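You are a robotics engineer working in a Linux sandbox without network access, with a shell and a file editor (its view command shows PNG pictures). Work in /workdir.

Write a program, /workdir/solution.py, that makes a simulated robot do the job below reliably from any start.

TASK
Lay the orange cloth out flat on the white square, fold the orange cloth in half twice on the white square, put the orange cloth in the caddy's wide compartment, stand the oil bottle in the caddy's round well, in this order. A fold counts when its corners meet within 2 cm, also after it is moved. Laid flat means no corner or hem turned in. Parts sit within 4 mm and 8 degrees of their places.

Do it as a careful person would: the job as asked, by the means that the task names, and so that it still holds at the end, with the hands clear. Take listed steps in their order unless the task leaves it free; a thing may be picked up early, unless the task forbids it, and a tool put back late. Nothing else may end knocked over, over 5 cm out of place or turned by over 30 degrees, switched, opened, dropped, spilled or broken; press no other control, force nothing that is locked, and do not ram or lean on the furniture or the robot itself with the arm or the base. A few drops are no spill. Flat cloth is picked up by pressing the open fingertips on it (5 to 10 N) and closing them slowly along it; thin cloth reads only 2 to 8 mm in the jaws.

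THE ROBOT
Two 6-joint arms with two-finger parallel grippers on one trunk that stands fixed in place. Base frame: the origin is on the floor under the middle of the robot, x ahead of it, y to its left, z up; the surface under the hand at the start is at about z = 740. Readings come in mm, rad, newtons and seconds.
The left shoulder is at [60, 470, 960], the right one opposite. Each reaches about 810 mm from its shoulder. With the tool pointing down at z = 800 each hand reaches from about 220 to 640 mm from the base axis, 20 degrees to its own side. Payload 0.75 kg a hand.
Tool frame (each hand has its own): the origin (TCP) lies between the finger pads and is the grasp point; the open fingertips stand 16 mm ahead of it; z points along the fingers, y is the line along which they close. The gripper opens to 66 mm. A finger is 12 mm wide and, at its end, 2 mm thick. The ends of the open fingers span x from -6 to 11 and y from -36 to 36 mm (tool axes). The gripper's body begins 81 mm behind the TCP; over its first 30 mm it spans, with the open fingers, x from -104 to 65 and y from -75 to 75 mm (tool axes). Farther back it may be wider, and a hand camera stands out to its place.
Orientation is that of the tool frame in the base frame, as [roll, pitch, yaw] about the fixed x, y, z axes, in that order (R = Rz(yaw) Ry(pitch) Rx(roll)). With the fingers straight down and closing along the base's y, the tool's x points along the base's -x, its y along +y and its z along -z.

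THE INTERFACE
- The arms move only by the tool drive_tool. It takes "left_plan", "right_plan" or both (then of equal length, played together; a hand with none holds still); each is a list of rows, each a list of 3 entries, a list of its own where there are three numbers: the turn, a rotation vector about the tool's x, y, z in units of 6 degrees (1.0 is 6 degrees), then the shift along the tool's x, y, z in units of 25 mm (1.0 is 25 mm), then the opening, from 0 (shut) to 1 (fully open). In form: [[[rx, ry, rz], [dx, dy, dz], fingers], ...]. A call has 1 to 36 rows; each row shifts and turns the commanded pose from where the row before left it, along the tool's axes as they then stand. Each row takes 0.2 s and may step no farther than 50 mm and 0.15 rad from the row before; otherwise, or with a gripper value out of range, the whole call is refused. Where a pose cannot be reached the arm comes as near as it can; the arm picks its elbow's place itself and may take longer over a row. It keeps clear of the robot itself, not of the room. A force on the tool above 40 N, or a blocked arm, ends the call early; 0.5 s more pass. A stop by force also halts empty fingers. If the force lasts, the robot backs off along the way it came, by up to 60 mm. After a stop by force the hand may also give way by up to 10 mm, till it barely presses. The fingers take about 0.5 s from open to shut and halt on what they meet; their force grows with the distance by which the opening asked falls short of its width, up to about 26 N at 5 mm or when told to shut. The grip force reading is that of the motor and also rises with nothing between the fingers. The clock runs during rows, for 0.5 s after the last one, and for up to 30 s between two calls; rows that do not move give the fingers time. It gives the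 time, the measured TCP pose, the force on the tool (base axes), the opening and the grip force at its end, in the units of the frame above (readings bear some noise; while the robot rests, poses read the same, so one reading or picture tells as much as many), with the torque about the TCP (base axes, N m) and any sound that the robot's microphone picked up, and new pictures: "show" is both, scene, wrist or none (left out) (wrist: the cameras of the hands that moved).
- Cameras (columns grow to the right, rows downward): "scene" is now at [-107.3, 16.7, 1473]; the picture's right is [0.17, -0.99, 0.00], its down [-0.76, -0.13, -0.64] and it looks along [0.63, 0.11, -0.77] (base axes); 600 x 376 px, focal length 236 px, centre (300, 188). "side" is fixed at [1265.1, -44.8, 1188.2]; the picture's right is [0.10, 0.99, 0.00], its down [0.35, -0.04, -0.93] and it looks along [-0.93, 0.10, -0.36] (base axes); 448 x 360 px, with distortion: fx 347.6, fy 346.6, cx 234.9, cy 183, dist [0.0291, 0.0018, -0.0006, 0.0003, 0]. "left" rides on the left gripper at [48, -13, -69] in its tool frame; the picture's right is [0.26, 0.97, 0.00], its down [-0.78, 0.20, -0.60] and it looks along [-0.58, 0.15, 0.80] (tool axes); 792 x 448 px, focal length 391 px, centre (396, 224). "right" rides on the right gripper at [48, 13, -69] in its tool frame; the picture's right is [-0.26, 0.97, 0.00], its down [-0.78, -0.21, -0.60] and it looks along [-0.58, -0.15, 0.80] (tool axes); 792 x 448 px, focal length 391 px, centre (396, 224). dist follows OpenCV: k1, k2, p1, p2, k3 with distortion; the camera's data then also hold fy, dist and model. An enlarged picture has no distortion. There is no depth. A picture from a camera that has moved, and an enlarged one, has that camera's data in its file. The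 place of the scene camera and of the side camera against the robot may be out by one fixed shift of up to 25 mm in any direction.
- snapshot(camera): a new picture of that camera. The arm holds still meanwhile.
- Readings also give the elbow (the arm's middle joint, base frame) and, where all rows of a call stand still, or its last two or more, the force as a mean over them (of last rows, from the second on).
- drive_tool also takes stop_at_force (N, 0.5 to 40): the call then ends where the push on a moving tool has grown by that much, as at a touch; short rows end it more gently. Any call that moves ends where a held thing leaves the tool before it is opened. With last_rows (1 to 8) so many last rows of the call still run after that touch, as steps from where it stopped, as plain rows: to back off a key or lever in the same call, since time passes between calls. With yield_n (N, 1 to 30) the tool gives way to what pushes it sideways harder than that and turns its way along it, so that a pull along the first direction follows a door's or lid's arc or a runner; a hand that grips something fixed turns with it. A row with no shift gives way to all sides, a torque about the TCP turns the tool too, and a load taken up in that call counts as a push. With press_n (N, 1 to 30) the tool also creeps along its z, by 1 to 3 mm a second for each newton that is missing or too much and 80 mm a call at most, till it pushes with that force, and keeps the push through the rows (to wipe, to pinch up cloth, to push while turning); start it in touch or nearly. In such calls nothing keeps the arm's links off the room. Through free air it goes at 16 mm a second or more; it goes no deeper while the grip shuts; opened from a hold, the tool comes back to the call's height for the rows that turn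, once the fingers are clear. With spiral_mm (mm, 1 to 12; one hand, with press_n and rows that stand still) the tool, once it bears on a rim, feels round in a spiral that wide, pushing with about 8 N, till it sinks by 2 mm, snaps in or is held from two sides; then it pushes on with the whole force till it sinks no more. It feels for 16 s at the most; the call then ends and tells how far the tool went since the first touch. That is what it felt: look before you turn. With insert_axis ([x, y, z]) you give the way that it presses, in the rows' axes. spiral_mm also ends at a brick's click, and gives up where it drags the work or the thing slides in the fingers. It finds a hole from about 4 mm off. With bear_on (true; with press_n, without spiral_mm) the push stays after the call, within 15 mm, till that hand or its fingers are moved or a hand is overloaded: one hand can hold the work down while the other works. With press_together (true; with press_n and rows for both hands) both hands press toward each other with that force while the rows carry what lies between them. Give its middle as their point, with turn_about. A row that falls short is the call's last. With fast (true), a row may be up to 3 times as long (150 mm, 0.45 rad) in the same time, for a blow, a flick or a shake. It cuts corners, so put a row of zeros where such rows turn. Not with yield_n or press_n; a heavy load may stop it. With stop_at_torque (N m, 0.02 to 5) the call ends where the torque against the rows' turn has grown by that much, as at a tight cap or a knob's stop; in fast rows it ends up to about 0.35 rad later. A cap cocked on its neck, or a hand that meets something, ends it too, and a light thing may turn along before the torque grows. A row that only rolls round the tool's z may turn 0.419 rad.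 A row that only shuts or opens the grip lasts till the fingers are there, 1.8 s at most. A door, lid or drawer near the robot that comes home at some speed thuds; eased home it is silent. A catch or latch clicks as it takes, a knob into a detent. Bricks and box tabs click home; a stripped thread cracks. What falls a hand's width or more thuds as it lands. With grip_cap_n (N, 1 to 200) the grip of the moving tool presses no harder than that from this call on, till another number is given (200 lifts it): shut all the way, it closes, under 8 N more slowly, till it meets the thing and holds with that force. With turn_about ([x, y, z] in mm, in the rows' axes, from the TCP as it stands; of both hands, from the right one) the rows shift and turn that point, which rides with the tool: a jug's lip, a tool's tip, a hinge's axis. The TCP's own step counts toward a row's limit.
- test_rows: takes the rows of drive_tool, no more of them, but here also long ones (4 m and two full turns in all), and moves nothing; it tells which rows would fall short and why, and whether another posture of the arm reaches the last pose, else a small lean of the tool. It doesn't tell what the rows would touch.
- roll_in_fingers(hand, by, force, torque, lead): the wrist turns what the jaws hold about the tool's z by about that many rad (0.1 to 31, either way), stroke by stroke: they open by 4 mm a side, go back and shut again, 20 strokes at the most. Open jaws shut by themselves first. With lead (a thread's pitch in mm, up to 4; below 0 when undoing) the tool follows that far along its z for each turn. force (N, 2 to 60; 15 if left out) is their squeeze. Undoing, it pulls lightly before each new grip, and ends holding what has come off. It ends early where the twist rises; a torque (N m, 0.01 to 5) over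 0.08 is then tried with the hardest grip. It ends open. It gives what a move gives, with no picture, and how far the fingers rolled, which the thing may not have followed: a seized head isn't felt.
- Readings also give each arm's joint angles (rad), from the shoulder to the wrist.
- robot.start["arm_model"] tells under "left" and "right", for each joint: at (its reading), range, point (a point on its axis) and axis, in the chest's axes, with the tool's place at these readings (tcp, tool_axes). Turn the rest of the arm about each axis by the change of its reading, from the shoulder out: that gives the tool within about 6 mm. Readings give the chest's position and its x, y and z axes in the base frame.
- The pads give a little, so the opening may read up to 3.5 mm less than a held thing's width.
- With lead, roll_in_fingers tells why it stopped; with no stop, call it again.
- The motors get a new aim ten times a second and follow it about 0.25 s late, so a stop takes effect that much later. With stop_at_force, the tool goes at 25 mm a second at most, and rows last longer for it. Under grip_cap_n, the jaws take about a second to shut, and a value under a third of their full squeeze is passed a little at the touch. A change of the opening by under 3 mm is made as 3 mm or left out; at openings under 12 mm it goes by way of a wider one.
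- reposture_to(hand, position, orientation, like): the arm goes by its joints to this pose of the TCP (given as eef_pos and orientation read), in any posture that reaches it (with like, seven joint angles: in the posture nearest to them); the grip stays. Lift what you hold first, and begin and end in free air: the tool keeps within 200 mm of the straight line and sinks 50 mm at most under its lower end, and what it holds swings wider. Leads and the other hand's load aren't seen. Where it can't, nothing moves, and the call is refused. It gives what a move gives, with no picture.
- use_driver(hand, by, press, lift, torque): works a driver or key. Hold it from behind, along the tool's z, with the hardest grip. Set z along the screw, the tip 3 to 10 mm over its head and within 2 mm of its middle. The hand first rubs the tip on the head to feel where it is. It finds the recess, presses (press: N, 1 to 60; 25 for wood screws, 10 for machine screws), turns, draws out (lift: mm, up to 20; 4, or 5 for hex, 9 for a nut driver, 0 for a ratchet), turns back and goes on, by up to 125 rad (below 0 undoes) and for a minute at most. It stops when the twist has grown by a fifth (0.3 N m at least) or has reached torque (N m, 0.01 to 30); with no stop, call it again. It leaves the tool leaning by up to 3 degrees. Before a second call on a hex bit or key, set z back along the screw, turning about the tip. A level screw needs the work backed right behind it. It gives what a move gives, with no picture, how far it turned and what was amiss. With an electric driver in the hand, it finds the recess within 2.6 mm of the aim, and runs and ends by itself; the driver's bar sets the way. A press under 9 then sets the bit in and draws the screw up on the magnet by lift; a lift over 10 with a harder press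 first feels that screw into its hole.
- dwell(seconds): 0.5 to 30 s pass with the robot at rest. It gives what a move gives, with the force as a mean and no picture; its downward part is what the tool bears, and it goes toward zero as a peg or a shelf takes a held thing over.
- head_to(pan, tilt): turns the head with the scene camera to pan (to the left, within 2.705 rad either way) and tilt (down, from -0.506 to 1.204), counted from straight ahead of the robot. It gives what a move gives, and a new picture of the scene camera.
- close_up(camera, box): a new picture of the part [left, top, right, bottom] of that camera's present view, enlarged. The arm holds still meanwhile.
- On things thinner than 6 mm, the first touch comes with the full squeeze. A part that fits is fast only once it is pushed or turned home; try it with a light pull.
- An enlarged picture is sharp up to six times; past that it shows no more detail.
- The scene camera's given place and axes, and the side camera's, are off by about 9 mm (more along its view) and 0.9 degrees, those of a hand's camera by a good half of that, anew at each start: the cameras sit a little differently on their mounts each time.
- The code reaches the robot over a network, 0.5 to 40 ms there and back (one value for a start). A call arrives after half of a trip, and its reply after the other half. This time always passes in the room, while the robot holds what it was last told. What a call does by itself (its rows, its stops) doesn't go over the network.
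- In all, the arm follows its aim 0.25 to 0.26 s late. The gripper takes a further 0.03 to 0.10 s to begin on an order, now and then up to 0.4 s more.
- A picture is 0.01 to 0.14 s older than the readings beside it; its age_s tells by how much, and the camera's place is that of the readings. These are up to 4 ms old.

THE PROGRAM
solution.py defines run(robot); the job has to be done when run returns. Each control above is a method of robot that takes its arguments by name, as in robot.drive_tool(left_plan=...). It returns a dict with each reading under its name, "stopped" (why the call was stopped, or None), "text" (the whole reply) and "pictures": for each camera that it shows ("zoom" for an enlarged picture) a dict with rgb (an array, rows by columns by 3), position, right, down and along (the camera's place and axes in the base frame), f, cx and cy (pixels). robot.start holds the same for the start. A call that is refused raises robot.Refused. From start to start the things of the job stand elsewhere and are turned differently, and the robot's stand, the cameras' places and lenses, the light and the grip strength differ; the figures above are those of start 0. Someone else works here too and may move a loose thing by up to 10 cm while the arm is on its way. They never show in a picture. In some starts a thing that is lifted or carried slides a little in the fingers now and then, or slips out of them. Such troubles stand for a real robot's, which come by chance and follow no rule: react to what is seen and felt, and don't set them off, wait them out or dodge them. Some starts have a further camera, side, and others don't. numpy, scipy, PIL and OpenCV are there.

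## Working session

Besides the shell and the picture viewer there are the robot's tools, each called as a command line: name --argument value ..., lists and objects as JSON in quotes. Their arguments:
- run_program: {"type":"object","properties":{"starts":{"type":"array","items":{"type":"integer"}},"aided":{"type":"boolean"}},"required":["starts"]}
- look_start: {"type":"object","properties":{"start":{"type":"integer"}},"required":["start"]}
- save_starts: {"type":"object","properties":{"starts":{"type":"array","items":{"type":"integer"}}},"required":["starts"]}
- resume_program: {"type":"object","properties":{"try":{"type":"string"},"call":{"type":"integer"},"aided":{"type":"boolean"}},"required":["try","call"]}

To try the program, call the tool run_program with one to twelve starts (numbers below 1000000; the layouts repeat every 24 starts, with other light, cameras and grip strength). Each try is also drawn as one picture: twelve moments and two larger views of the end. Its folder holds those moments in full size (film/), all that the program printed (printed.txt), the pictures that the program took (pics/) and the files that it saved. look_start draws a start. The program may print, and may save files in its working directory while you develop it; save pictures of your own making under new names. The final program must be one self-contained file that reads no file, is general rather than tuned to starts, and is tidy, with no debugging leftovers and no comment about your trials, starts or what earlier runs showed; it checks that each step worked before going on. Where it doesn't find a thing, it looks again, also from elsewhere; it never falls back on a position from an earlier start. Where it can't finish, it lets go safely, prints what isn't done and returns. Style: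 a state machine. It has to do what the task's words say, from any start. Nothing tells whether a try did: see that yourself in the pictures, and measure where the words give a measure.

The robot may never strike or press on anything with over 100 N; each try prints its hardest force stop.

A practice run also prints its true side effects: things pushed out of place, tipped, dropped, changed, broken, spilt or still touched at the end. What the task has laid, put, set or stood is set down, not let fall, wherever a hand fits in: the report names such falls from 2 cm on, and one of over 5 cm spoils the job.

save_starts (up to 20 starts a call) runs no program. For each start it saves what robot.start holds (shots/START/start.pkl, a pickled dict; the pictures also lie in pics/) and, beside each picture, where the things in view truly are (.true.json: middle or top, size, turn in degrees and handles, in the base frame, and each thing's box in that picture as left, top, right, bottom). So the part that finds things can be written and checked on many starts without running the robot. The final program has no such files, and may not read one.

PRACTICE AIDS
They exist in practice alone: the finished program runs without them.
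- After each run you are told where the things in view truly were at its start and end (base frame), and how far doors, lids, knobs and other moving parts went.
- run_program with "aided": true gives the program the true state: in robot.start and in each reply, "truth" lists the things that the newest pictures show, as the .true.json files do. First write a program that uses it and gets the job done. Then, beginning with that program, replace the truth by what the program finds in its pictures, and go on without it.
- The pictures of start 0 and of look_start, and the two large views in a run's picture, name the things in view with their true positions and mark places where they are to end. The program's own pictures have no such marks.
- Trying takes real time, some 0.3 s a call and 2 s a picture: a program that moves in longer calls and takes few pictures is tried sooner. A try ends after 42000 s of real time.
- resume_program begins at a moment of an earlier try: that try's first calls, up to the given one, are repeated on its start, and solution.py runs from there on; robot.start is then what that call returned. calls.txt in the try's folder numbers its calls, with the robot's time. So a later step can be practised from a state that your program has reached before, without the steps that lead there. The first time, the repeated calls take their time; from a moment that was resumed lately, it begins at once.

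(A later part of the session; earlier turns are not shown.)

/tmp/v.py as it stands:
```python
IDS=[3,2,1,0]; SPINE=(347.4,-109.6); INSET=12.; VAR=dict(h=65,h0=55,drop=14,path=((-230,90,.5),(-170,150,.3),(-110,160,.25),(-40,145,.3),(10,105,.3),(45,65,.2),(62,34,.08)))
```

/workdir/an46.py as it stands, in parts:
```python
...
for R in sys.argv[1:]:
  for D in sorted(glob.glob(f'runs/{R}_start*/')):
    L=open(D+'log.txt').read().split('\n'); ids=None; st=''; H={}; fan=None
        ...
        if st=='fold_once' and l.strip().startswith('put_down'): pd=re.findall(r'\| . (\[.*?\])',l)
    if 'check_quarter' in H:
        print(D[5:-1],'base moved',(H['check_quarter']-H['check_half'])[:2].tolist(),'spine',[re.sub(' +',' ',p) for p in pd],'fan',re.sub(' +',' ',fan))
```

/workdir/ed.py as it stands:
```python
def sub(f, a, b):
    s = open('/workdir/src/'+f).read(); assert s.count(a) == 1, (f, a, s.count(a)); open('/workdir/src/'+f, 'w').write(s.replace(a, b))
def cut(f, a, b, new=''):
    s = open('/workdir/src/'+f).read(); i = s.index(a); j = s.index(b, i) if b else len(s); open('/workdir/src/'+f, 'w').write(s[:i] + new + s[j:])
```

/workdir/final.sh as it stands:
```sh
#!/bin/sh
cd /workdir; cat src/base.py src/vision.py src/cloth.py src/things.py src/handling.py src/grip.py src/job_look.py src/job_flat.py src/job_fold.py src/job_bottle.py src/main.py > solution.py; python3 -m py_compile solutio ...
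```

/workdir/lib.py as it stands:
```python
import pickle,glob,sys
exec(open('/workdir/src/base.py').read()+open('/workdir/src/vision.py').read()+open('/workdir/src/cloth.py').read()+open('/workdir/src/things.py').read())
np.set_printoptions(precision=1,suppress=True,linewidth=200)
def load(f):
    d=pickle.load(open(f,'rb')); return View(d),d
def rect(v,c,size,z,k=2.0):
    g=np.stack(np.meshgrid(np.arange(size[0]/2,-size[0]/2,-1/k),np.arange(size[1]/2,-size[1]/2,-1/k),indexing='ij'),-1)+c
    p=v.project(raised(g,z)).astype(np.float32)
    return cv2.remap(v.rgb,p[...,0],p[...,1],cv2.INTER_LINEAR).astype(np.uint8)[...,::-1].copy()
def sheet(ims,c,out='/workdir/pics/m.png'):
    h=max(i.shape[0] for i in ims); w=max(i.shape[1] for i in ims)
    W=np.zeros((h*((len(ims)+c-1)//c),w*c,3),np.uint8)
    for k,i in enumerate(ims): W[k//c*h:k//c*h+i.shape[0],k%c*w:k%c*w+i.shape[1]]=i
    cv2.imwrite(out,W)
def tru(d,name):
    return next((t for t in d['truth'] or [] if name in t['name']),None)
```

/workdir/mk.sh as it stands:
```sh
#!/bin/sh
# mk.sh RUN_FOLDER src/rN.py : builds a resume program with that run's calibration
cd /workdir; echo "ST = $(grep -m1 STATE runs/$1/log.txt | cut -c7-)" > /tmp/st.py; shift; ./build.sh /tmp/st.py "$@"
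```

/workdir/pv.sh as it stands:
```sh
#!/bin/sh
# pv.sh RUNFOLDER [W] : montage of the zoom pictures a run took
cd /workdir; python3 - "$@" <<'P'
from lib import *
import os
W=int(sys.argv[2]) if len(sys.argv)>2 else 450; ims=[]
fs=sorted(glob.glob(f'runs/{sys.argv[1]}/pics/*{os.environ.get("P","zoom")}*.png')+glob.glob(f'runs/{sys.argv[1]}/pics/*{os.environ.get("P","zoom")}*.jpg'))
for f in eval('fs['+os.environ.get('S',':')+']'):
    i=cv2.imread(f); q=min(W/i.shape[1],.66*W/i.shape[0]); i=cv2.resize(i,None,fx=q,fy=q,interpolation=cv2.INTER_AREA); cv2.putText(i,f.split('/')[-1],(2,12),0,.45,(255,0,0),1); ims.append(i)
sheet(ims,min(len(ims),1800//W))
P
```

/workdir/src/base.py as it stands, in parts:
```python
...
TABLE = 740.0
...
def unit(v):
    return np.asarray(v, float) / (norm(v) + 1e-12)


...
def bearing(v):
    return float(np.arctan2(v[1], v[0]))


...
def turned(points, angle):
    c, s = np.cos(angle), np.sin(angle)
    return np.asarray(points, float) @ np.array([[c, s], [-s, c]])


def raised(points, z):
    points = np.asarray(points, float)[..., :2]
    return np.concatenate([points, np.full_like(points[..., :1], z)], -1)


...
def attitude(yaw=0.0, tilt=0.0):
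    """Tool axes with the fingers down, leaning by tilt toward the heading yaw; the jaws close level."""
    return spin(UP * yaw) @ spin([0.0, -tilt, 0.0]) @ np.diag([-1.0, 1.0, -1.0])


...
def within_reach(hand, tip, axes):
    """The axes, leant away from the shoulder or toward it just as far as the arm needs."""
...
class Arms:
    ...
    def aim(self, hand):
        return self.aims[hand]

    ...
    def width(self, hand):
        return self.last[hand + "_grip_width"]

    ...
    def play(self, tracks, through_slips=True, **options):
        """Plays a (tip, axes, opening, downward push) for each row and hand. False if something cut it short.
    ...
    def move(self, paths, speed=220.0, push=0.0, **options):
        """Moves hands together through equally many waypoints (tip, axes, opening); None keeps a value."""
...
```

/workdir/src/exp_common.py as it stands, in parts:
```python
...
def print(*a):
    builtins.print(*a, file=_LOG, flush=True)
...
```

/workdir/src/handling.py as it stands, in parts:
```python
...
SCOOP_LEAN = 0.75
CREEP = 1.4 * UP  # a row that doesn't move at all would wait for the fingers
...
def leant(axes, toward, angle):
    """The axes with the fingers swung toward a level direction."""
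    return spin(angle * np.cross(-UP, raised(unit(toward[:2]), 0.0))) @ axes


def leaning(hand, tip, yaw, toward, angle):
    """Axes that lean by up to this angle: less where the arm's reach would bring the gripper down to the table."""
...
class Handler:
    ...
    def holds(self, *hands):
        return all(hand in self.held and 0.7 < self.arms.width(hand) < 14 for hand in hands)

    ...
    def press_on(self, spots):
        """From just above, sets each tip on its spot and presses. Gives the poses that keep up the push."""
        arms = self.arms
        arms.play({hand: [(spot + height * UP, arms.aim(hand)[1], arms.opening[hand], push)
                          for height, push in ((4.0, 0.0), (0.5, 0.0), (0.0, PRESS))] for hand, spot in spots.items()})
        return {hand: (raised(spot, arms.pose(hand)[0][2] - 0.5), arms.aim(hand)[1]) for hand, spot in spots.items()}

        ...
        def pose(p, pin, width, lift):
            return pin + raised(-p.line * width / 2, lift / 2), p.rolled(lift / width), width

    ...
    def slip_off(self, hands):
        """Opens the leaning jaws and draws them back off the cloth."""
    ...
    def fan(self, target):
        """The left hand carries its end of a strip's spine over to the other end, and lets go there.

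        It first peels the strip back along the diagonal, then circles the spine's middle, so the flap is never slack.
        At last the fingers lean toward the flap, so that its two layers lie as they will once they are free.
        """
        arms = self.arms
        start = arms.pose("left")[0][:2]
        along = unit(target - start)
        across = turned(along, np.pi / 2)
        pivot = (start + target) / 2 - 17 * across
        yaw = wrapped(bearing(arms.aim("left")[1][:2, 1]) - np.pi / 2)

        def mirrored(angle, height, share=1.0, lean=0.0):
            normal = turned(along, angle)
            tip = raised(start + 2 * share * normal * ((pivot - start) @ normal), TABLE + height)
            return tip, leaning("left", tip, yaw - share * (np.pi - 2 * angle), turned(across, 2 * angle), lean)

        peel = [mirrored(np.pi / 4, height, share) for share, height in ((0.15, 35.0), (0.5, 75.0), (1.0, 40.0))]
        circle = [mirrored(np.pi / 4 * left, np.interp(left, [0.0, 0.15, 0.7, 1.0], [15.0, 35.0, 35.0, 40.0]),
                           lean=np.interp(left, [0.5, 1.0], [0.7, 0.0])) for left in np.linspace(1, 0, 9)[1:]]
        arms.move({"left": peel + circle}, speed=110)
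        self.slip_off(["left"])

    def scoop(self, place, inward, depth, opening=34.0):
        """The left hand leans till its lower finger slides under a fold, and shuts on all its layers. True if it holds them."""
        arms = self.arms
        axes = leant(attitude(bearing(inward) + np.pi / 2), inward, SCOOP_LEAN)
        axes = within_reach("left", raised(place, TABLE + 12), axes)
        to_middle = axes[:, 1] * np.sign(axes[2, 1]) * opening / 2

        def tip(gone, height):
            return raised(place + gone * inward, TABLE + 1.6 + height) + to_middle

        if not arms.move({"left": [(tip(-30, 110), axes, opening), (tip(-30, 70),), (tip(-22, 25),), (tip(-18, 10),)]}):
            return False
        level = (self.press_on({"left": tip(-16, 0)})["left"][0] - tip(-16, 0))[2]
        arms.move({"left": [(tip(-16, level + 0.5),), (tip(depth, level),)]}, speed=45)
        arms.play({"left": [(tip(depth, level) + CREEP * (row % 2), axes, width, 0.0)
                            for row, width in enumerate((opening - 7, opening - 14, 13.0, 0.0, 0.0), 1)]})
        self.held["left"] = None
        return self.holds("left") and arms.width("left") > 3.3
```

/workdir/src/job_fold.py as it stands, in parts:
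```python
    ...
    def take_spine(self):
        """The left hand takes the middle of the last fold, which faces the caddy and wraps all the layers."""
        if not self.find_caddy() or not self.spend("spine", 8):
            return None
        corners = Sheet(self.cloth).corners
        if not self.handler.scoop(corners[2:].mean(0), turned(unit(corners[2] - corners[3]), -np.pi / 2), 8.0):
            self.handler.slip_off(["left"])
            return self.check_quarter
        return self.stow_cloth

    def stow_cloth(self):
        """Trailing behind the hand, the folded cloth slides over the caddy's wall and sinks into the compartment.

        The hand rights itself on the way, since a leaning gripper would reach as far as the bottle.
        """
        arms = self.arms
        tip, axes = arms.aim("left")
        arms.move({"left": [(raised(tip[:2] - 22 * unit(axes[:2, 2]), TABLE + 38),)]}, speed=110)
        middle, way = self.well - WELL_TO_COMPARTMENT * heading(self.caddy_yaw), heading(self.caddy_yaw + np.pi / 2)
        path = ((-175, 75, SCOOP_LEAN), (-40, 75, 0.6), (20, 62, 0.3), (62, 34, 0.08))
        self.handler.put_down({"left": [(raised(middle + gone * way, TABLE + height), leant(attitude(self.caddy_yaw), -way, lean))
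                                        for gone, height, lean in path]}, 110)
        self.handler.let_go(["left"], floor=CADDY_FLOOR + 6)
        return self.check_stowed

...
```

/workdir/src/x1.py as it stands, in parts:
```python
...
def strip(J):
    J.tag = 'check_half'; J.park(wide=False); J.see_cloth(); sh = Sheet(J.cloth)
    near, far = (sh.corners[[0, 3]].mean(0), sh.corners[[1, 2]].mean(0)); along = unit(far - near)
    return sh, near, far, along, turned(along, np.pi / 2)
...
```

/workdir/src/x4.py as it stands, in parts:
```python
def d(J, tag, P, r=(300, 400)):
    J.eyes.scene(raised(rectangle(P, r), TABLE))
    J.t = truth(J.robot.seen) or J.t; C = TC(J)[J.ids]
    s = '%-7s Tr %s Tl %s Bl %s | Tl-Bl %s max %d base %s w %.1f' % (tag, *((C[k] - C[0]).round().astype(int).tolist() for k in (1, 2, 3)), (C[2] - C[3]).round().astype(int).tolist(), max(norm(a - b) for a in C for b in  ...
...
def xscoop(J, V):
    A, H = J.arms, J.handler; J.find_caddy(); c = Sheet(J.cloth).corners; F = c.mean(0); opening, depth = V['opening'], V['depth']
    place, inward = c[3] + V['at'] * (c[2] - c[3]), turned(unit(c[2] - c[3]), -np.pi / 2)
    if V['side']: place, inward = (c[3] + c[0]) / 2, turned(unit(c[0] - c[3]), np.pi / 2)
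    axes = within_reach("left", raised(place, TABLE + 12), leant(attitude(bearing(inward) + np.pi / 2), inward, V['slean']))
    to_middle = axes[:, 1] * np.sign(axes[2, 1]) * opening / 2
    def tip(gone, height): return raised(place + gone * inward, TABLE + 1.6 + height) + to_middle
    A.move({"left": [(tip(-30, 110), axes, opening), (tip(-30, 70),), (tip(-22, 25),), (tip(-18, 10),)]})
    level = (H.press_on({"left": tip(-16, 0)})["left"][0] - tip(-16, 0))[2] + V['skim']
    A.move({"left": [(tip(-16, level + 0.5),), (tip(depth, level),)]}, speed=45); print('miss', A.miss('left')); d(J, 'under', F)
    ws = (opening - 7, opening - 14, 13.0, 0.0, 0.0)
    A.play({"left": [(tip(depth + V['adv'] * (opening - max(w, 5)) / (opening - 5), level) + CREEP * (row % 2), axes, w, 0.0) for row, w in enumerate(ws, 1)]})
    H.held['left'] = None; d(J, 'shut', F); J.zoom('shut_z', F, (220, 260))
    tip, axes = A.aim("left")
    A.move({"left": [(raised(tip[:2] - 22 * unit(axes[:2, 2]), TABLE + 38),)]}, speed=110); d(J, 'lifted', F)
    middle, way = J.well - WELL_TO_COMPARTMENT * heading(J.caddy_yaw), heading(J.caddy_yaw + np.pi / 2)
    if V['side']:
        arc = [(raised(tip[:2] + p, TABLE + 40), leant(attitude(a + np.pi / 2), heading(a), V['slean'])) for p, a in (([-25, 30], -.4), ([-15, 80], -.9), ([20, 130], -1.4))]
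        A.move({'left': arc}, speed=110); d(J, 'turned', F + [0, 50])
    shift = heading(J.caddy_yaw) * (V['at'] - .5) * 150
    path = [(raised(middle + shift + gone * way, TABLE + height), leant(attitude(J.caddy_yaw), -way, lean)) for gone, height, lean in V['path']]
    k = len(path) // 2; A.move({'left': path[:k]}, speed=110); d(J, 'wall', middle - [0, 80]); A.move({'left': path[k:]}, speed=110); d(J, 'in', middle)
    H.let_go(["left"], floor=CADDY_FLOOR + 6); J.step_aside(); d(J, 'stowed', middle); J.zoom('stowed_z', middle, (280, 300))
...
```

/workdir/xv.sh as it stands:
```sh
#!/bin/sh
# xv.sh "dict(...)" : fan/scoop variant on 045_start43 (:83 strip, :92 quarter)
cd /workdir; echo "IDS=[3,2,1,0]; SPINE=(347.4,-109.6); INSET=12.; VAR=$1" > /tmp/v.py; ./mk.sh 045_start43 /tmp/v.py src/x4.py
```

```bash
cd /workdir; cat > an47.py <<'EOF'
from lib import *
import re
for R in sys.argv[1:]:
  for D in sorted(glob.glob(f'runs/{R}_start*/')):
    L=open(D+'log.txt').read().split('\n'); rel={}; sc=[]
    for l in L:
        if l.startswith('REL'): rel[l.split()[1]]=eval(re.search(r'\{.*\}',l).group(0))
        if l.strip().startswith('scoop<'): sc.append(re.sub(' +',' ',l.split('|')[1][l.split('|')[1].index('lag'):]))
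        if l.strip().startswith('put_down<stow'): w=l.split()[-1]
    if 'check_stowed' in rel:
        print(D[5:-1],{k:(np.array(rel['check_stowed'][k])-rel['check_quarter'][k])[:2].tolist() for k in('Tr','Tl','Bl')},sc[-2],'|',sc[-1],w)
EOF
python3 an47.py 045 044; S=-12: ./pv.sh 047_start43 450
```

```text
045_start24 {'Tr': [2, 3], 'Tl': [3, 8], 'Bl': [10, 15]} lag[6.8 6.8 1.5] F[-9 9 8] w34.6 | lag[-1. -0.1 -0.8] F[ 1 -2 -2] w3.8 w3.6
045_start25 {'Tr': [3, -3], 'Tl': [2, 0], 'Bl': [4, 6]} lag[0.4 1.2 1.5] F[-7 6 4] w34.2 | lag[1.4 0.1 0.2] F[ 0 0 -2] w8.6 w3.2
045_start26 {'Tr': [0, 1], 'Tl': [-1, -5], 'Bl': [5, 4]} lag[4.9 4.6 0.9] F[-7 8 8] w34.5 | lag[ 1.7 0.9 -0.8] F[ 1 1 -2] w7.0 w4.9
045_start27 {'Tr': [-3, -4], 'Tl': [-3, -1], 'Bl': [0, 8]} lag[11.6 8.8 0.5] F[-8 15 12] w33.1 | lag[ 1.2 0.2 -2. ] F[-3 1 0] w9.0 w8.6
045_start28 {'Tr': [-7, -3], 'Tl': [-8, 12], 'Bl': [-11, 14]} lag[6.2 5.2 0.8] F[-7 8 6] w33.1 | lag[ 2.7 -0.1 0.6] F[ 2 -3 -2] w3.6 w3.6
045_start32 {'Tr': [-2, -1], 'Tl': [-1, 1], 'Bl': [3, 10]} lag[5.7 6.5 0.9] F[-7 10 8] w33.2 | lag[-0.1 0.6 -0.6] F[-2 2 -2] w3.8 w3.8
045_start37 {'Tr': [-3, -4], 'Tl': [-1, 2], 'Bl': [-1, 2]} lag[-0.6 2.6 1.2] F[-10 9 5] w33.0 | lag[1.3 1.6 1.5] F[ 4 -1 -3] w4.5 w4.2
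045_start40 {'Tr': [-3, -1], 'Tl': [-2, 3], 'Bl': [0, 7]} lag[7.2 5.5 0.8] F[-7 13 11] w32.9 | lag[-0.7 -2.2 -0.6] F[ 0 -1 -2] w5.2 w4.8
045_start41 {'Tr': [-5, -2], 'Tl': [0, 7], 'Bl': [0, 8]} lag[6.1 5.6 0.9] F[-7 10 7] w33.3 | lag[ 1.6 -1. 0.2] F[-4 2 -1] w8.7 w3.6
045_start42 {'Tr': [-2, -3], 'Tl': [-2, 6], 'Bl': [-8, 0]} lag[4.5 6.2 1.1] F[-9 8 6] w33.7 | lag[-0.2 2.3 -0.2] F[-6 4 1] w3.4 w3.4
045_start43 {'Tr': [-4, -3], 'Tl': [-4, -2], 'Bl': [2, 10]} lag[7.6 5.7 0.7] F[-9 10 7] w33.1 | lag[ 2.1 0.3 -0.8] F[-1 1 0] w8.7 w8.4
045_start47 {'Tr': [-2, 2], 'Tl': [-1, 8], 'Bl': [-1, 15]} lag[4. 4.4 1.3] F[-11 9 6] w33.5 | lag[-0.4 -0.3 -0.4] F[ 1 0 -2] w5.0 w2.8
044_start30 {'Tr': [-1, -1], 'Tl': [1, 6], 'Bl': [0, 5]} lag[1.8 2.7 0.9] F[-7 7 5] w34.1 | lag[2. 0. 0.8] F[-5 4 1] w5.2 w4.9
044_start31 {'Tr': [-2, -4], 'Tl': [0, 1], 'Bl': [2, 10]} lag[3.5 3.5 1.3] F[-6 7 4] w34.8 | lag[0.7 0. 0.8] F[ 1 0 -1] w8.8 w9.0
044_start33 {'Tr': [0, 1], 'Tl': [-1, 7], 'Bl': [-5, 6]} lag[10.1 10.3 0.5] F[-11 14 11] w33.3 | lag[ 1.5 0. -0.9] F[ 3 -1 -2] w3.4 w3.4
044_start34 {'Tr': [-4, -3], 'Tl': [-1, 7], 'Bl': [-3, 5]} lag[-1.4 1.9 0.5] F[-12 8 5] w33.0 | lag[-1.1 1.1 1.8] F[-2 1 0] w4.0 w4.0
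044_start35 {'Tr': [0, 1], 'Tl': [5, 18], 'Bl': [3, 20]} lag[3.1 3.2 0.8] F[-9 12 5] w33.0 | lag[ 0.7 -0.7 1.5] F[ 8 -8 -3] w3.4 w3.2
044_start36 {'Tr': [4, -1], 'Tl': [3, 13], 'Bl': [5, 16]} lag[-0.6 -0.9 1.1] F[-12 10 4] w32.8 | lag[-0.4 -1.1 0.8] F[-4 3 0] w6.9 w6.9
044_start38 {'Tr': [-16, 7], 'Tl': [-13, 7], 'Bl': [-6, 16]} lag[2.6 3.2 0.9] F[-8 11 9] w33.2 | lag[ 0.7 0.7 -0.9] F[-1 1 -3] w7.7 w3.2
044_start39 {'Tr': [-16, 10], 'Tl': [-15, 18], 'Bl': [-12, 21]} lag[2.1 1.4 0.5] F[-8 9 6] w33.0 | lag[ 1.1 0. -1.3] F[-1 0 -2] w3.6 w3.5
044_start45 {'Tr': [1, -4], 'Tl': [3, 3], 'Bl': [-1, 3]} lag[8.6 5.8 0.9] F[-6 10 5] w33.0 | lag[ 1.1 -0.9 -0.9] F[-1 1 -2] w8.0 w3.8
044_start46 {'Tr': [1, 0], 'Tl': [2, 4], 'Bl': [4, 7]} lag[-0.1 0.5 1.2] F[-7 7 5] w33.1 | lag[ 1.7 -0.3 0. ] F[ 0 1 -1] w5.0 w4.7
```

View /workdir/pics/m.png

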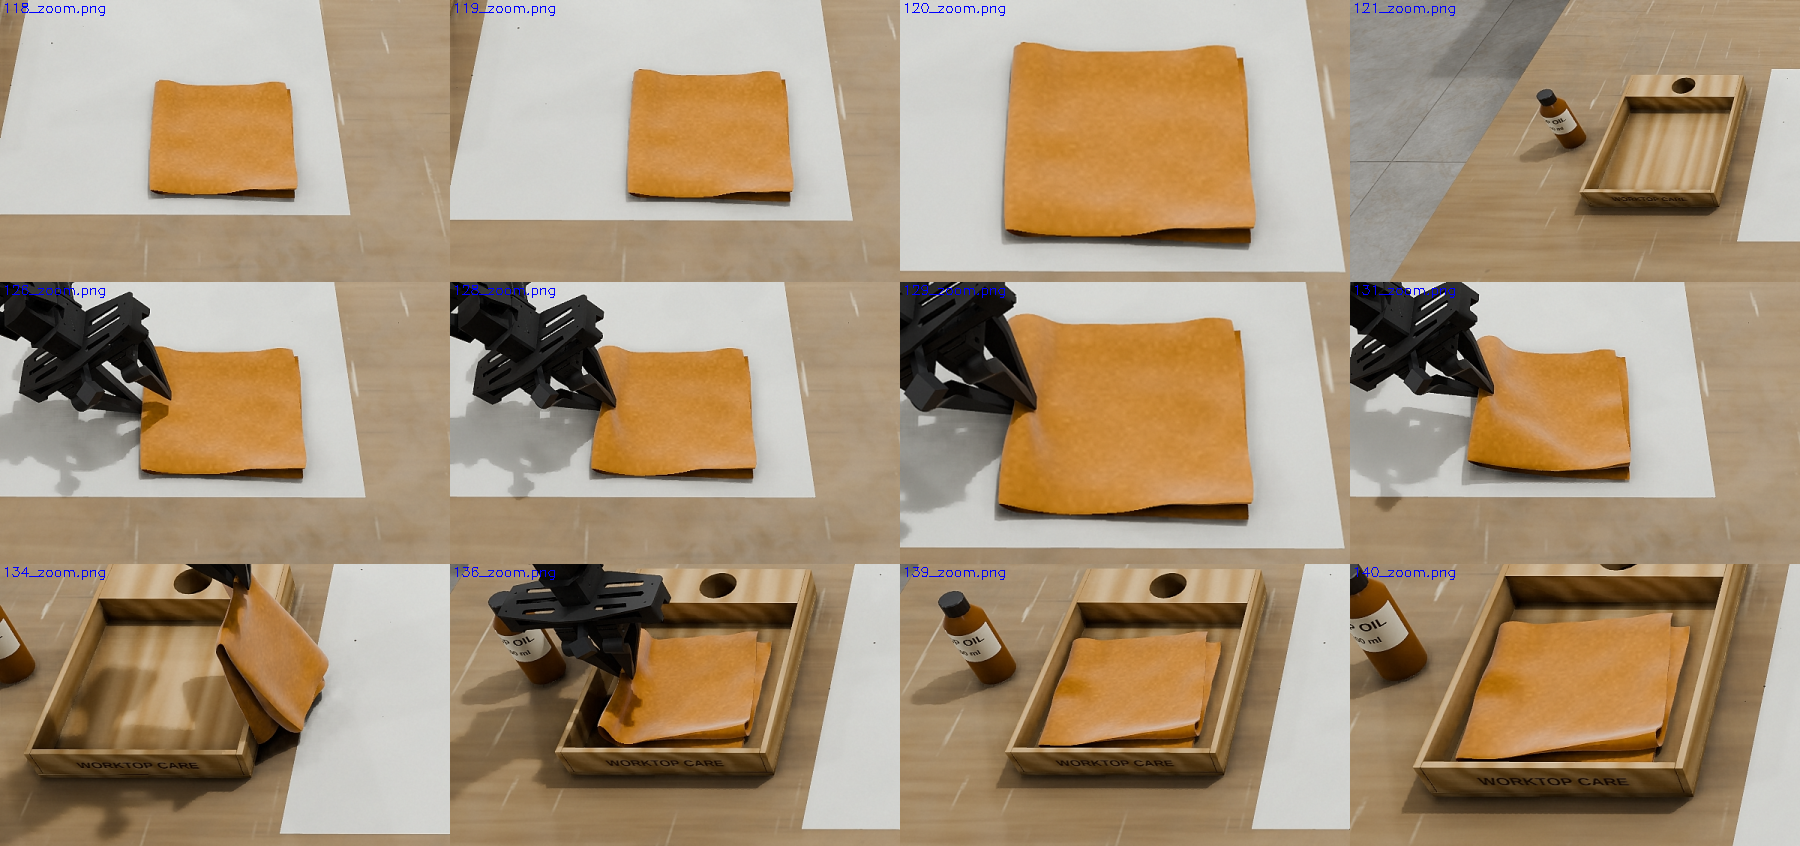

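```bash
cd /workdir; sed -n '88,102p' runs/047_start43/calls.txt | cut -c1-100; python3 - <<'EOF'
from ed import *
sub('x4.py',"ws = (opening - 7, opening - 14, 13.0, 0.0, 0.0)","ws = (*np.linspace(opening, 13., int(opening / 7))[1:], 0.0, 0.0)\n    if V['raise_']: level += V['raise_']; depth += V['push']; A.move({'left': [(tip(depth, level),)]}, speed=45); d(J, 'raised', F)")
sub('x4.py',"/ (opening - 5), level) + CREEP","/ (opening - 5), level + V['up'] * (opening - max(w, 5)) / (opening - 5)) + CREEP")
sub('x4.py',"adv=0.,","adv=0., up=0., raise_=0., push=0.,")
EOF
./xv.sh "dict(fan=0,opening=46.,raise_=14.,push=6.,adv=14.,up=12.,skim=1.)"
```

```text
88 134.9 s close_up
89 135.0 s close_up
90 135.1 s close_up
91 142.1 s drive_tool
92 142.1 s close_up
93 143.8 s drive_tool
94 148.2 s drive_tool
95 148.2 s close_up
96 148.2 s close_up
97 148.3 s close_up
98 148.3 s close_up
99 148.3 s close_up
100 152.6 s drive_tool
101 153.7 s drive_tool
102 155.1 s drive_tool
```

resume_program --try "047_start43" --call 94 --aided true

```text
start 43: the program ran to its end; ended at 171 s after 26 calls; force stops 0; side effects: none; picture: runs/048_start43/film.png
truly, at the start (base frame, mm): orange cloth middle [531.0, -298.0, 762.0], its own corners [[578.0, -292.0, 741.0], [515.0, -211.0, 741.0], [568.0, -253.0, 747.0], [506.0, -415.0, 741.0]], 23% lying open; white square top [500.0, 10.0, 740.0], turned -90.0 degrees; caddy's wide compartment top [475.0, 340.0, 746.0], turned -90.0 degrees; brown oil bottle middle [506.0, 515.0, 797.0], turned -98.0 degrees
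truly, at the end (base frame, mm): orange cloth middle [472.0, 344.0, 749.0], its own corners [[544.0, 272.0, 755.0], [536.0, 265.0, 756.0], [541.0, 269.0, 748.0], [540.0, 267.0, 747.0]], 26% lying open; white square top [500.0, 10.0, 740.0], turned -90.0 degrees; caddy's wide compartment top [475.0, 340.0, 746.0], turned -90.0 degrees; brown oil bottle middle [506.0, 515.0, 797.0], turned -98.0 degrees
{'fan': 0, 'opening': 46.0, 'raise_': 14.0, 'push': 6.0, 'adv': 14.0, 'up': 12.0, 'skim': 1.0}
free    Tr [2, 3, 1] Tl [-3, -2, 9] Bl [4, 4, 10] | Tl-Bl [-7, -6, -1] max 11 base [ 473. -131.  741.] w 30.2
under   Tr [2, 3, 1] Tl [-3, -2, 9] Bl [4, 3, 10] | Tl-Bl [-7, -5, -1] max 11 base [ 473. -131.  741.] w 47.0
raised  Tr [2, 3, 1] Tl [-3, -2, 9] Bl [4, 4, 10] | Tl-Bl [-7, -6, -1] max 11 base [ 473. -131.  741.] w 47.0
shut    Tr [2, 3, 1] Tl [-3, -2, 9] Bl [4, 3, 10] | Tl-Bl [-7, -5, -1] max 11 base [ 473. -131.  741.] w 4.1
lifted  Tr [2, 3, 1] Tl [-3, -1, 9] Bl [4, 4, 10] | Tl-Bl [-7, -5, -1] max 11 base [ 473. -131.  741.] w 4.1
wall    Tr [2, 3, 1] Tl [-3, -3, 7] Bl [5, 2, 6] | Tl-Bl [-8, -5, 1] max 9 base [539. 174. 741.] w 4.1
in      Tr [2, 1, 1] Tl [-3, -3, 9] Bl [5, 4, 8] | Tl-Bl [-8, -7, 1] max 10 base [538. 263. 747.] w 3.8
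stowed  Tr [1, 2, 1] Tl [-4, -2, 9] Bl [4, 5, 8] | Tl-Bl [-8, -7, 1] max 10 base [539. 263. 747.] w 36.0
```

```bash
cd /workdir; S=-9: ./pv.sh 048_start43 600; grep -A12 miss runs/048_start43/log.txt | cut -c1-150 | head -14
```

```text
miss [-0.1  1.   0. ]
under   Tr [2, 3, 1] Tl [-3, -2, 9] Bl [4, 3, 10] | Tl-Bl [-7, -5, -1] max 11 base [ 473. -131.  741.] w 47.0
  xscoop<<module>          t=157.7 | l [407.2  -2.  769.5] lag[-0.3  1.9 -2.3] F[ 0  0 -7] w47.0
raised  Tr [2, 3, 1] Tl [-3, -2, 9] Bl [4, 4, 10] | Tl-Bl [-7, -6, -1] max 11 base [ 473. -131.  741.] w 47.0
  xscoop<<module>          t=159.7 | l [407.7 -17.3 782.7] lag[ 0.4  0.6 -2.5] F[ 0  0 -6] w4.1
shut    Tr [2, 3, 1] Tl [-3, -2, 9] Bl [4, 3, 10] | Tl-Bl [-7, -5, -1] max 11 base [ 473. -131.  741.] w 4.1
LOOK 3 shut_z None [[478, -124, 751], [471, -129, 750], [476, -124, 742], [474, -127, 741]] (0.21, 791.0) real 142
  xscoop<<module>          t=160.6 | l [408.5   4.2 775.2] lag[ 0.8  0.  -2.8] F[ 10 -10  -8] w4.1
lifted  Tr [2, 3, 1] Tl [-3, -1, 9] Bl [4, 4, 10] | Tl-Bl [-7, -5, -1] max 11 base [ 473. -131.  741.] w 4.1
  xscoop<<module>          t=164.2 | l [475.6 296.1 812.3] lag[-0.   1.3 -2.7] F[ 9 -1 -7] w4.1
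wall    Tr [2, 3, 1] Tl [-3, -3, 7] Bl [5, 2, 6] | Tl-Bl [-8, -5, 1] max 9 base [539. 174. 741.] w 4.1
  xscoop<<module>          t=166.0 | l [476.8 395.7 774.9] lag[ 1.2 -1.   0.9] F[2 0 4] w3.8
in      Tr [2, 1, 1] Tl [-3, -3, 9] Bl [5, 4, 8] | Tl-Bl [-8, -7, 1] max 10 base [538. 263. 747.] w 3.8
```

View /workdir/pics/m.png

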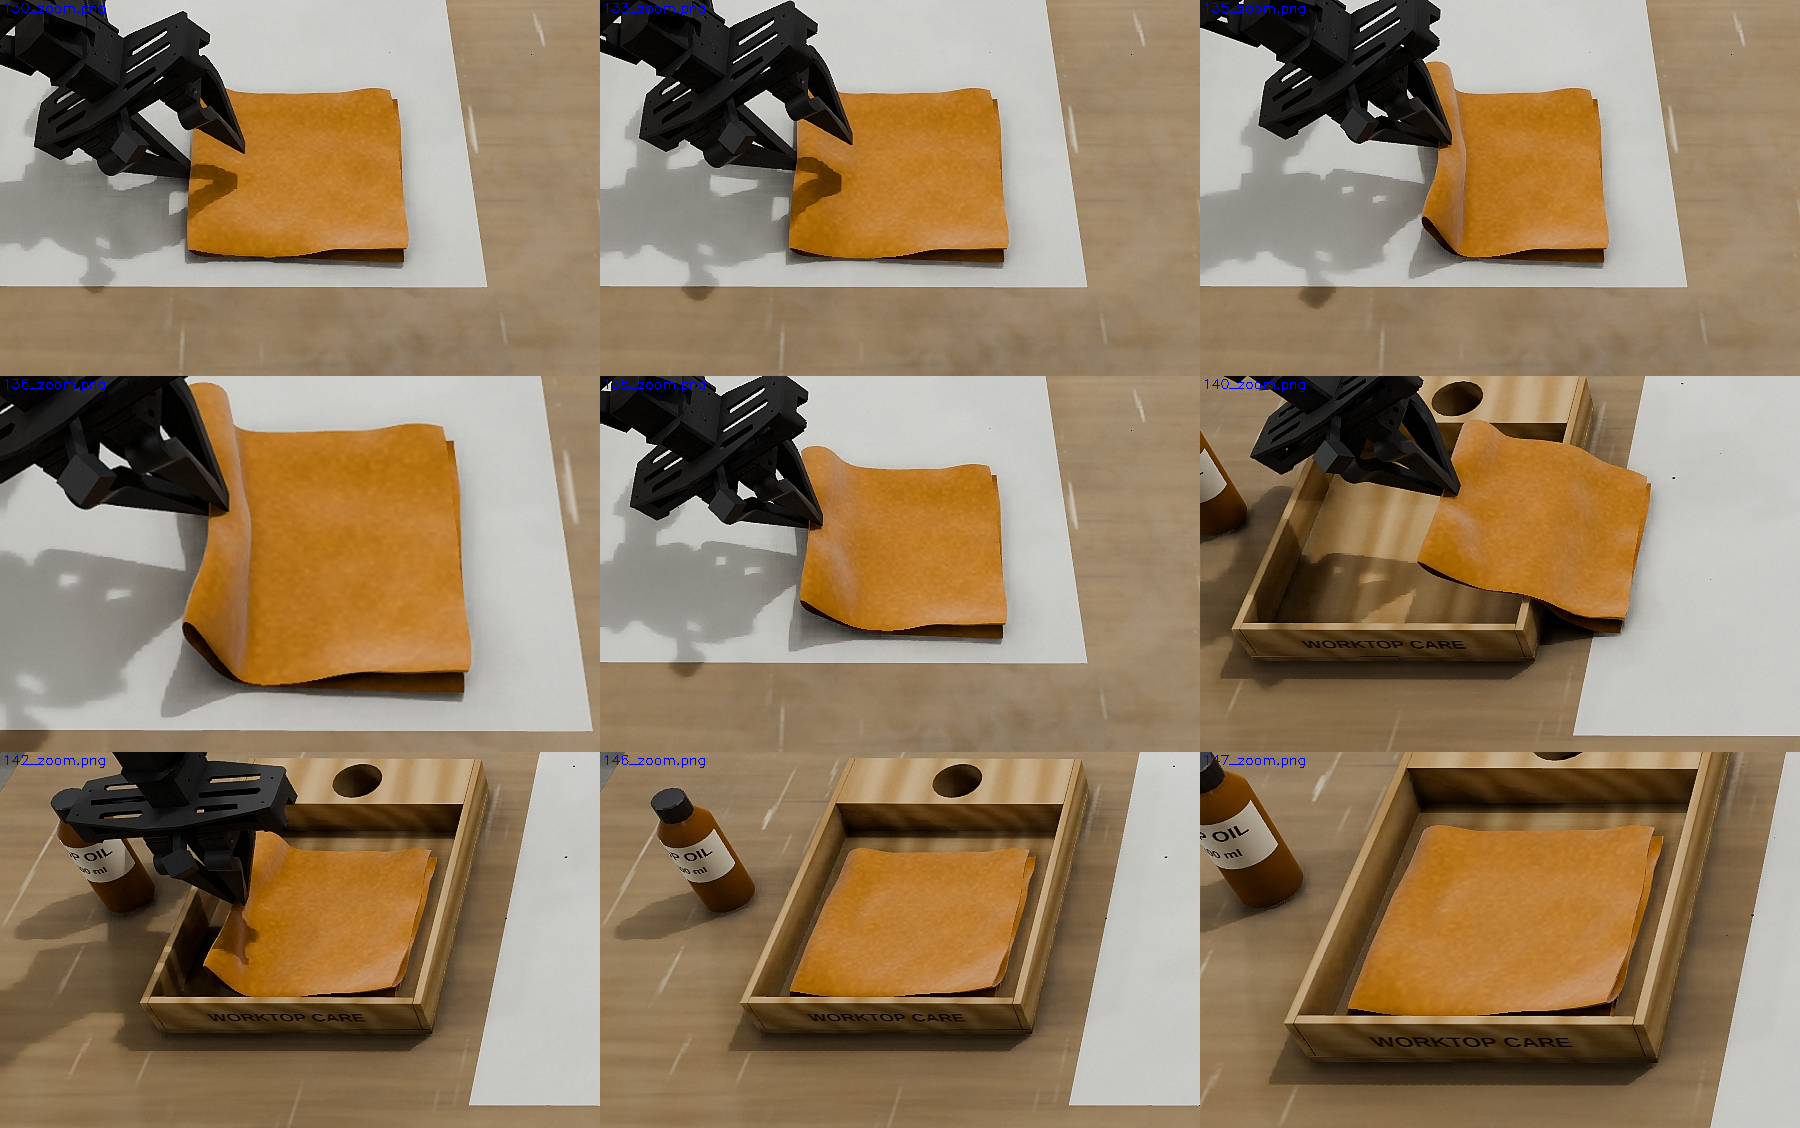

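```bash
cd /workdir; python3 - <<'EOF'
from ed import *
cut('handling.py','''        It first peels the strip back''','''        arms = self.arms
        start = arms.pose("left")''','''        It first peels the strip back along the diagonal, then circles the spine's middle, so the flap is never slack.
        Held high, the flap doesn't drag the lower half along. At last the fingers lean toward the flap, so that its
        two layers lie as they will once they are free.
        """
''')
cut('handling.py','''            tip = raised(start + 2 * share * normal''','''        arms.move({"left": peel + circle}''','''            place = start + 2 * share * normal * ((pivot - start) @ normal)
            tip = raised(place - (share == 1) * unit(place - pivot) * max(height - 35, 0) ** 1.5 / 14, TABLE + height)
            return tip, leaning("left", tip, yaw - share * (np.pi - 2 * angle), turned(across, 2 * angle), lean)

        peel = [mirrored(np.pi / 4, height, share) for share, height in ((0.15, 35.0), (0.5, 75.0), (1.0, 55.0))]
        circle = [mirrored(angle, np.interp(angle, [0.0, 0.05, 0.55, np.pi / 4], [15.0, 65.0, 65.0, 55.0]),
                           lean=np.interp(angle, [np.pi / 8, np.pi / 4], [0.7, 0.0]))
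                  for angle in (*np.linspace(np.pi / 4, 0, 9)[1:-1], 0.05, 0.0)]
''')
cut('handling.py','''    def scoop(''',None,'''    def scoop(self, place, inward):
        """The left hand leans till its lower finger slides under a fold. True if it then holds all the layers.

        That finger lifts the fold up to the other one; an upper finger that came down would drag the top layer back.
        """
        arms, opening = self.arms, 46.0
        axes = leant(attitude(bearing(inward) + np.pi / 2), inward, SCOOP_LEAN)
        axes = within_reach("left", raised(place, TABLE + 12), axes)
        to_middle = axes[:, 1] * np.sign(axes[2, 1]) * opening / 2

        def tip(gone, height):
            return raised(place + gone * inward, TABLE + 1.6 + height) + to_middle

        if not arms.move({"left": [(tip(-30, 110), axes, opening), (tip(-30, 70),), (tip(-22, 25),), (tip(-18, 10),)]}):
            return False
        level = (self.press_on({"left": tip(-16, 0)})["left"][0] - tip(-16, 0))[2] + 1.0
        arms.move({"left": [(tip(-16, level + 0.5),), (tip(9, level),)]}, speed=45)
        arms.move({"left": [(tip(15, level + 14),)]}, speed=45)
        shares = (0.16, 0.32, 0.48, 0.64, 0.8, 1.0, 1.0)
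        arms.play({"left": [(tip(15 + 14 * share, level + 14 + 12 * share) + CREEP * (row % 2), axes,
                             (opening - 41 * share) * (share < 1), 0.0) for row, share in enumerate(shares, 1)]})
        self.held["left"] = None
        return self.holds("left") and arms.width("left") > 3.0
''')
sub('job_fold.py','-np.pi / 2), 8.0):','-np.pi / 2)):')
sub('job_fold.py','''        tip, axes = arms.aim("left")
        arms.move({"left": [(raised(tip[:2] - 22 * unit(axes[:2, 2]), TABLE + 38),)]}, speed=110)
''','''        tip, axes = arms.aim("left")
        arms.move({"left": [(raised(tip[:2] - 30 * unit(axes[:2, 2]), TABLE + 38),)]}, speed=110)
''')
sub('job_fold.py','''            self.handler.slip_off(["left"])
            return self.check_quarter''','''            self.handler.slip_off(["left"])
            return self.check_quarter''')
EOF
cat src/things.py | sed -n '/def find_bottle/,$p'; cat > /tmp/g.py <<'EOF'
import sys; sys.path.insert(0,'/workdir')
from lib import *
ims=[]
for f in sorted(glob.glob('runs/045_start47/a*grip.jpg'))+sorted(glob.glob('runs/045_start43/a*grip.jpg'))[:1]:
    i=cv2.imread(f); i=cv2.resize(i,None,fx=.75,fy=.75); cv2.putText(i,f[5:],(2,12),0,.45,(255,0,0),1); ims.append(i)
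sheet(ims,3)
EOF
python3 /tmp/g.py
```

```text
def find_bottle(view, around, reach, foot=TABLE, with_body=True):
    """Where the bottle stands, from the outlines of its grey cap and its brown body."""
    grey, brown = greyness(view), np.interp(warmth(cv2.GaussianBlur(view.rgb, (0, 0), 0.8)), [0.35, 0.6], [0.0, 1.0])
    away = bearing(around - view.position[:2])

    def body(d):
        return np.vstack([arc(BOTTLE / 2 + d, foot + height, away, np.pi, 2) for height in (4, 10, 16, 22, 28, 80)])

    def score(places, gap):
        fit = edge_contrast(view, grey, cap_edge(away, foot), places, gap).mean(1)
        if with_body:
            fit = np.sqrt(np.maximum(fit, 0) * np.maximum(edge_contrast(view, brown, body, places, gap).mean(1), 0))
        return fit

    place, peak = best_place(score, around, reach)
    return place if peak > 0.45 else None


def bottle_slide(view, foot):
    """How far the cap is below where it would be with the bottle's foot in this place; or None."""
    grey, away = greyness(view), bearing(foot[:2] - view.position[:2])
    slides = np.arange(-8.0, 30.0)
    fits = ndimage.uniform_filter1d([edge_contrast(view, grey, cap_edge(away, foot[2] - slide), foot, 2.5).mean()
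                                     for slide in slides], 3)
    return float(slides[np.argmax(fits)]) if fits.max() > 0.45 else None
```

View /workdir/pics/m.png

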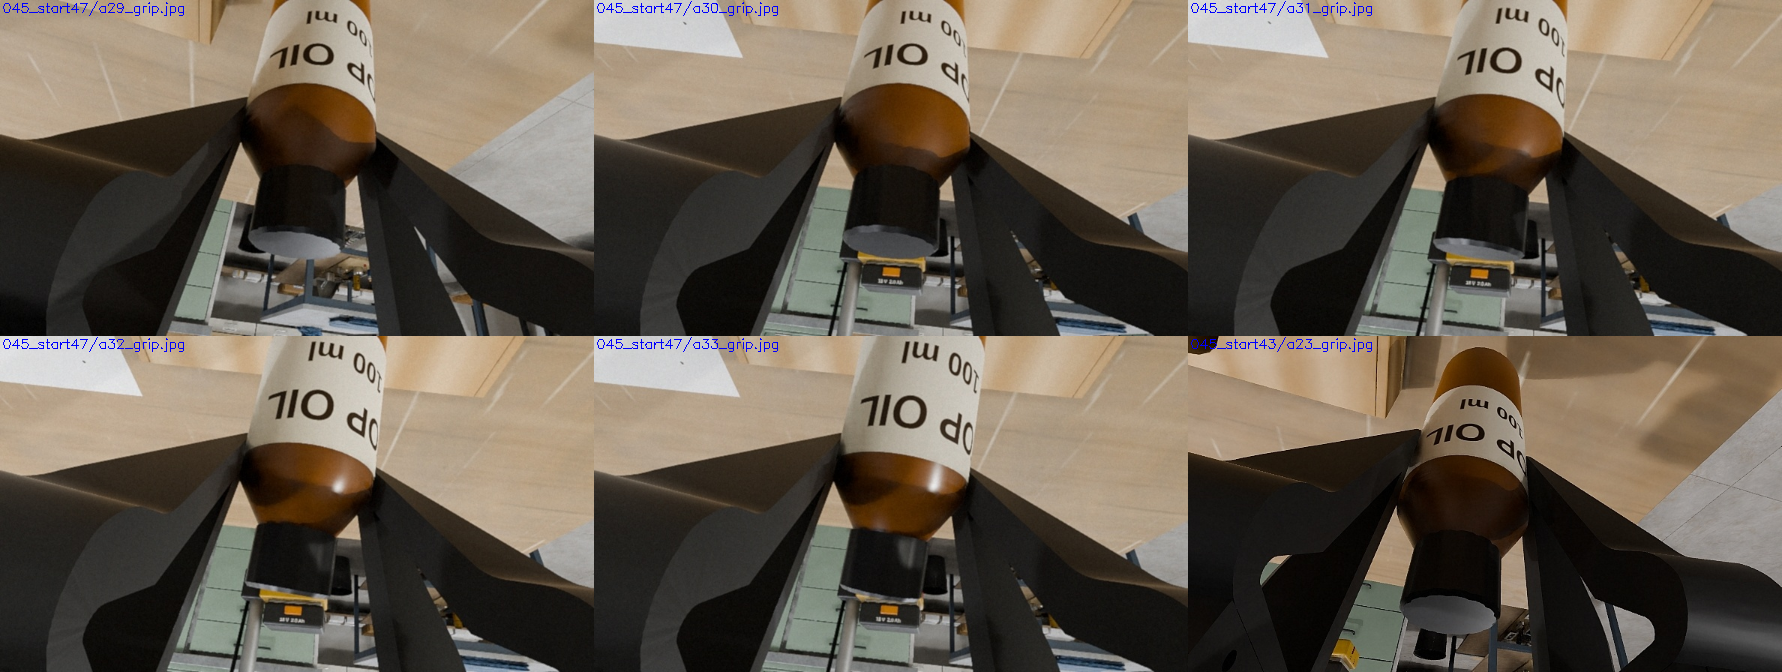

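```bash
cd /workdir; sed -n '1,/def find_bottle/p' src/things.py; sed -n '1,75p' src/vision.py
```

```text
# ---------------------------------------------------------------- the caddy and the bottle

def arc(radius, z, middle, width, count=16):
    angles = middle + np.linspace(-width / 2, width / 2, count, endpoint=width < 6)
    return raised(radius * heading(angles).T, z)


def edge_contrast(view, image, edge, places, gap):
    """For each place, how much higher the image is inside each point of edge(gap) than outside it."""
    inner, outer = (sample(image, view.project(raised(places, 0.0)[..., None, :] + edge(d))) for d in (-gap, gap))
    return inner - outer


def best_place(score, around, reach):
    """The place within reach where score(places, gap) peaks, searched ever finer, and its score."""
    peak = 0.0
    for step, gap in ((2.5, 3.0), (0.7, 1.6), (0.2, 0.9)):
        marks = np.arange(-reach, reach + step / 2, step)
        places = around + np.stack(np.meshgrid(marks, marks), -1).reshape(-1, 2)
        scores = score(places, gap)
        around, reach, peak = places[np.argmax(scores)], 2 * step, max(peak, scores.max())
    return around, peak


def find_well(view, around, reach):
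    """The middle of the well's rim: a round hole, darker than the wood all round it."""
    rgb = cv2.GaussianBlur(view.rgb, (0, 0), 0.8)
    dark = -np.log(rgb[..., 1] + 10)

    def score(places, gap):
        contrast = edge_contrast(view, dark, lambda d: arc(WELL / 2 + d, CADDY_TOP, 0.0, 2 * np.pi, 24), places, gap)
        return np.clip(contrast, -0.5, 0.5).mean(1) if gap > 2 else np.clip(contrast, -0.5, 0.9).mean(1)

    place, peak = best_place(score, around, reach)
    return place if peak > 0.33 else None


def caddy_yaw(view, well):
    """The heading from the compartment to the well, from the compartment's rim."""
    light = np.log(cv2.GaussianBlur(view.rgb[..., 1], (0, 0), 0.8) + 10)
    along = np.linspace(-0.45, 0.45, 30)

    def contrast(yaw):
        total = 0.0
        for middle, outward in (((COMPARTMENT[0] / 2, 0), (1, 0)), ((0, COMPARTMENT[1] / 2), (0, 1)),
                                ((0, -COMPARTMENT[1] / 2), (0, -1))):
            edge = np.add(middle, along[:, None] * turned(outward, np.pi / 2) * COMPARTMENT) - [WELL_TO_COMPARTMENT, 0]
            inner, outer = (sample(light, view.project(raised(well + turned(edge + d * np.array(outward), yaw), CADDY_TOP)))
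                            for d in (-2.5, 2.5))
            total += np.clip(outer - inner, -0.3, 0.3).mean()
        return total

    yaws = np.arange(-0.8, 0.8, 0.01)
    return float(yaws[np.argmax(ndimage.uniform_filter1d([contrast(yaw) for yaw in yaws], 3))])


def covered_floor(view, well, yaw):
    """The middles of those ninths of the compartment's central part that are redder than the caddy's wood."""
    logs = np.log(cv2.GaussianBlur(view.rgb, (0, 0), 0.8) + 6)
    red = logs[..., 0] - logs[..., 1]

    def redness(offset, size, z):
        return np.median(red[view.region(raised(rectangle(well + turned(offset, yaw), size, yaw), z))])

    wood = redness([0.0, -60.0], (36.0, 60.0), CADDY_TOP)
    offsets = [(ahead - WELL_TO_COMPARTMENT, left) for ahead in (-36.0, 0.0, 36.0) for left in (-36.0, 0.0, 36.0)]
    return [well + turned(offset, yaw) for offset in offsets if redness(offset, 36.0, CADDY_FLOOR + 5) > wood + 0.06]


def greyness(view):
    rgb = cv2.GaussianBlur(view.rgb, (0, 0), 0.8)
    colour = rgb[..., 0] - rgb[..., 2]
    return np.interp(colour / max(np.percentile(colour, 75), 10.0), [0.15, 0.6], [1.0, 0.0])


def cap_edge(away, foot):
    """The outline of the bottle's cap for a camera that looks along the heading away."""
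    return lambda d: np.vstack([arc(CAP / 2 + d, foot + BOTTLE_HEIGHT, away, np.pi),
                                arc(CAP / 2 + d, foot + BOTTLE_HEIGHT - CAP_HEIGHT, away + np.pi, np.pi)])


def find_bottle(view, around, reach, foot=TABLE, with_body=True):


# ---------------------------------------------------------------- pictures

class View:
    """A picture with the place and axes of its camera."""

    def __init__(self, picture):
        self.rgb = np.asarray(picture["rgb"], np.float32)
        self.position = np.array(picture["position"], float)
        u, _, vt = np.linalg.svd(np.column_stack([picture[k] for k in ("right", "down", "along")]))
        self.axes = u @ vt
        self.f = float(picture["f"])
        self.centre = np.array([picture["cx"], picture["cy"]], float) - 0.5
        self.size = np.array(self.rgb.shape[1::-1])

    def placed(self, position, axes):
        other = copy.copy(self)
        other.position, other.axes = position, axes
        return other

    def project(self, points):
        local = (np.asarray(points, float) - self.position) @ self.axes
        return self.centre + self.f * local[..., :2] / np.maximum(local[..., 2:], 1.0)

    def rays(self, pixels):
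        flat = (np.asarray(pixels, float) - self.centre) / self.f
        return np.concatenate([flat, np.ones_like(flat[..., :1])], -1) @ self.axes.T

    def on_plane(self, pixels, z):
        rays = self.rays(pixels)
        return self.position[:2] + rays[..., :2] * (z - self.position[2]) / np.minimum(rays[..., 2:], -1e-3)

    def inside(self, pixels, margin=0):
        return np.all((pixels >= margin) & (pixels <= self.size - 1 - margin), -1)

    def clear_of_stand(self, pixels):
        return self.on_plane(pixels, STAND_TOP)[..., 0] > STAND_FRONT

    def region(self, corners):
        """The pixels that a flat convex outline covers."""
        corners = np.asarray(corners, float)
        rim = np.concatenate([np.linspace(a, b, 20) for a, b in zip(corners, np.roll(corners, -1, 0))])
        rim = rim[(rim - self.position) @ self.axes[:, 2] > 20]
        mask = np.zeros(self.rgb.shape[:2], np.uint8)
        if len(rim) > 2:
            cv2.fillConvexPoly(mask, cv2.convexHull(np.round(self.project(rim)).astype(np.int32)), 1)
        return mask > 0


def sample(image, pixels):
    pixels = np.asarray(pixels, float)
    return ndimage.map_coordinates(image, [pixels[..., 1], pixels[..., 0]], order=1, mode="nearest")


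def warmth(rgb):
    return (rgb[..., 0] - rgb[..., 2]) / (rgb[..., 0] + rgb[..., 2] + 6.0)


def square_rim(view, middle, slack=90.0, z=TABLE):
    """Pixels on the border between the white square and the wood."""
    rgb = cv2.GaussianBlur(view.rgb, (0, 0), 1.0)
    warm, blue = warmth(rgb), rgb[..., 2]
    core = view.region(raised(rectangle(middle, SQUARE - 120), z))
    if core.sum() < 200:
        return np.zeros((0, 2))
    level = np.percentile(blue[core], 85)
    white = np.median(warm[core & (blue > 0.8 * level)])
    around = view.region(raised(rectangle(middle, SQUARE + 250), z)) & (warm > white + 0.05) & (blue > 0.3 * level)
    if around.sum() < 200:
        return np.zeros((0, 2))
    wood = np.median(warm[around])
    pale = (warm < (white + wood) / 2) & (blue > 0.45 * level)
    labels, count = ndimage.label(cv2.morphologyEx(pale.astype(np.uint8), cv2.MORPH_OPEN, np.ones((5, 5))))
    mask = labels == 1 + np.argmax(np.bincount(labels[core], minlength=count + 2)[1:])
```

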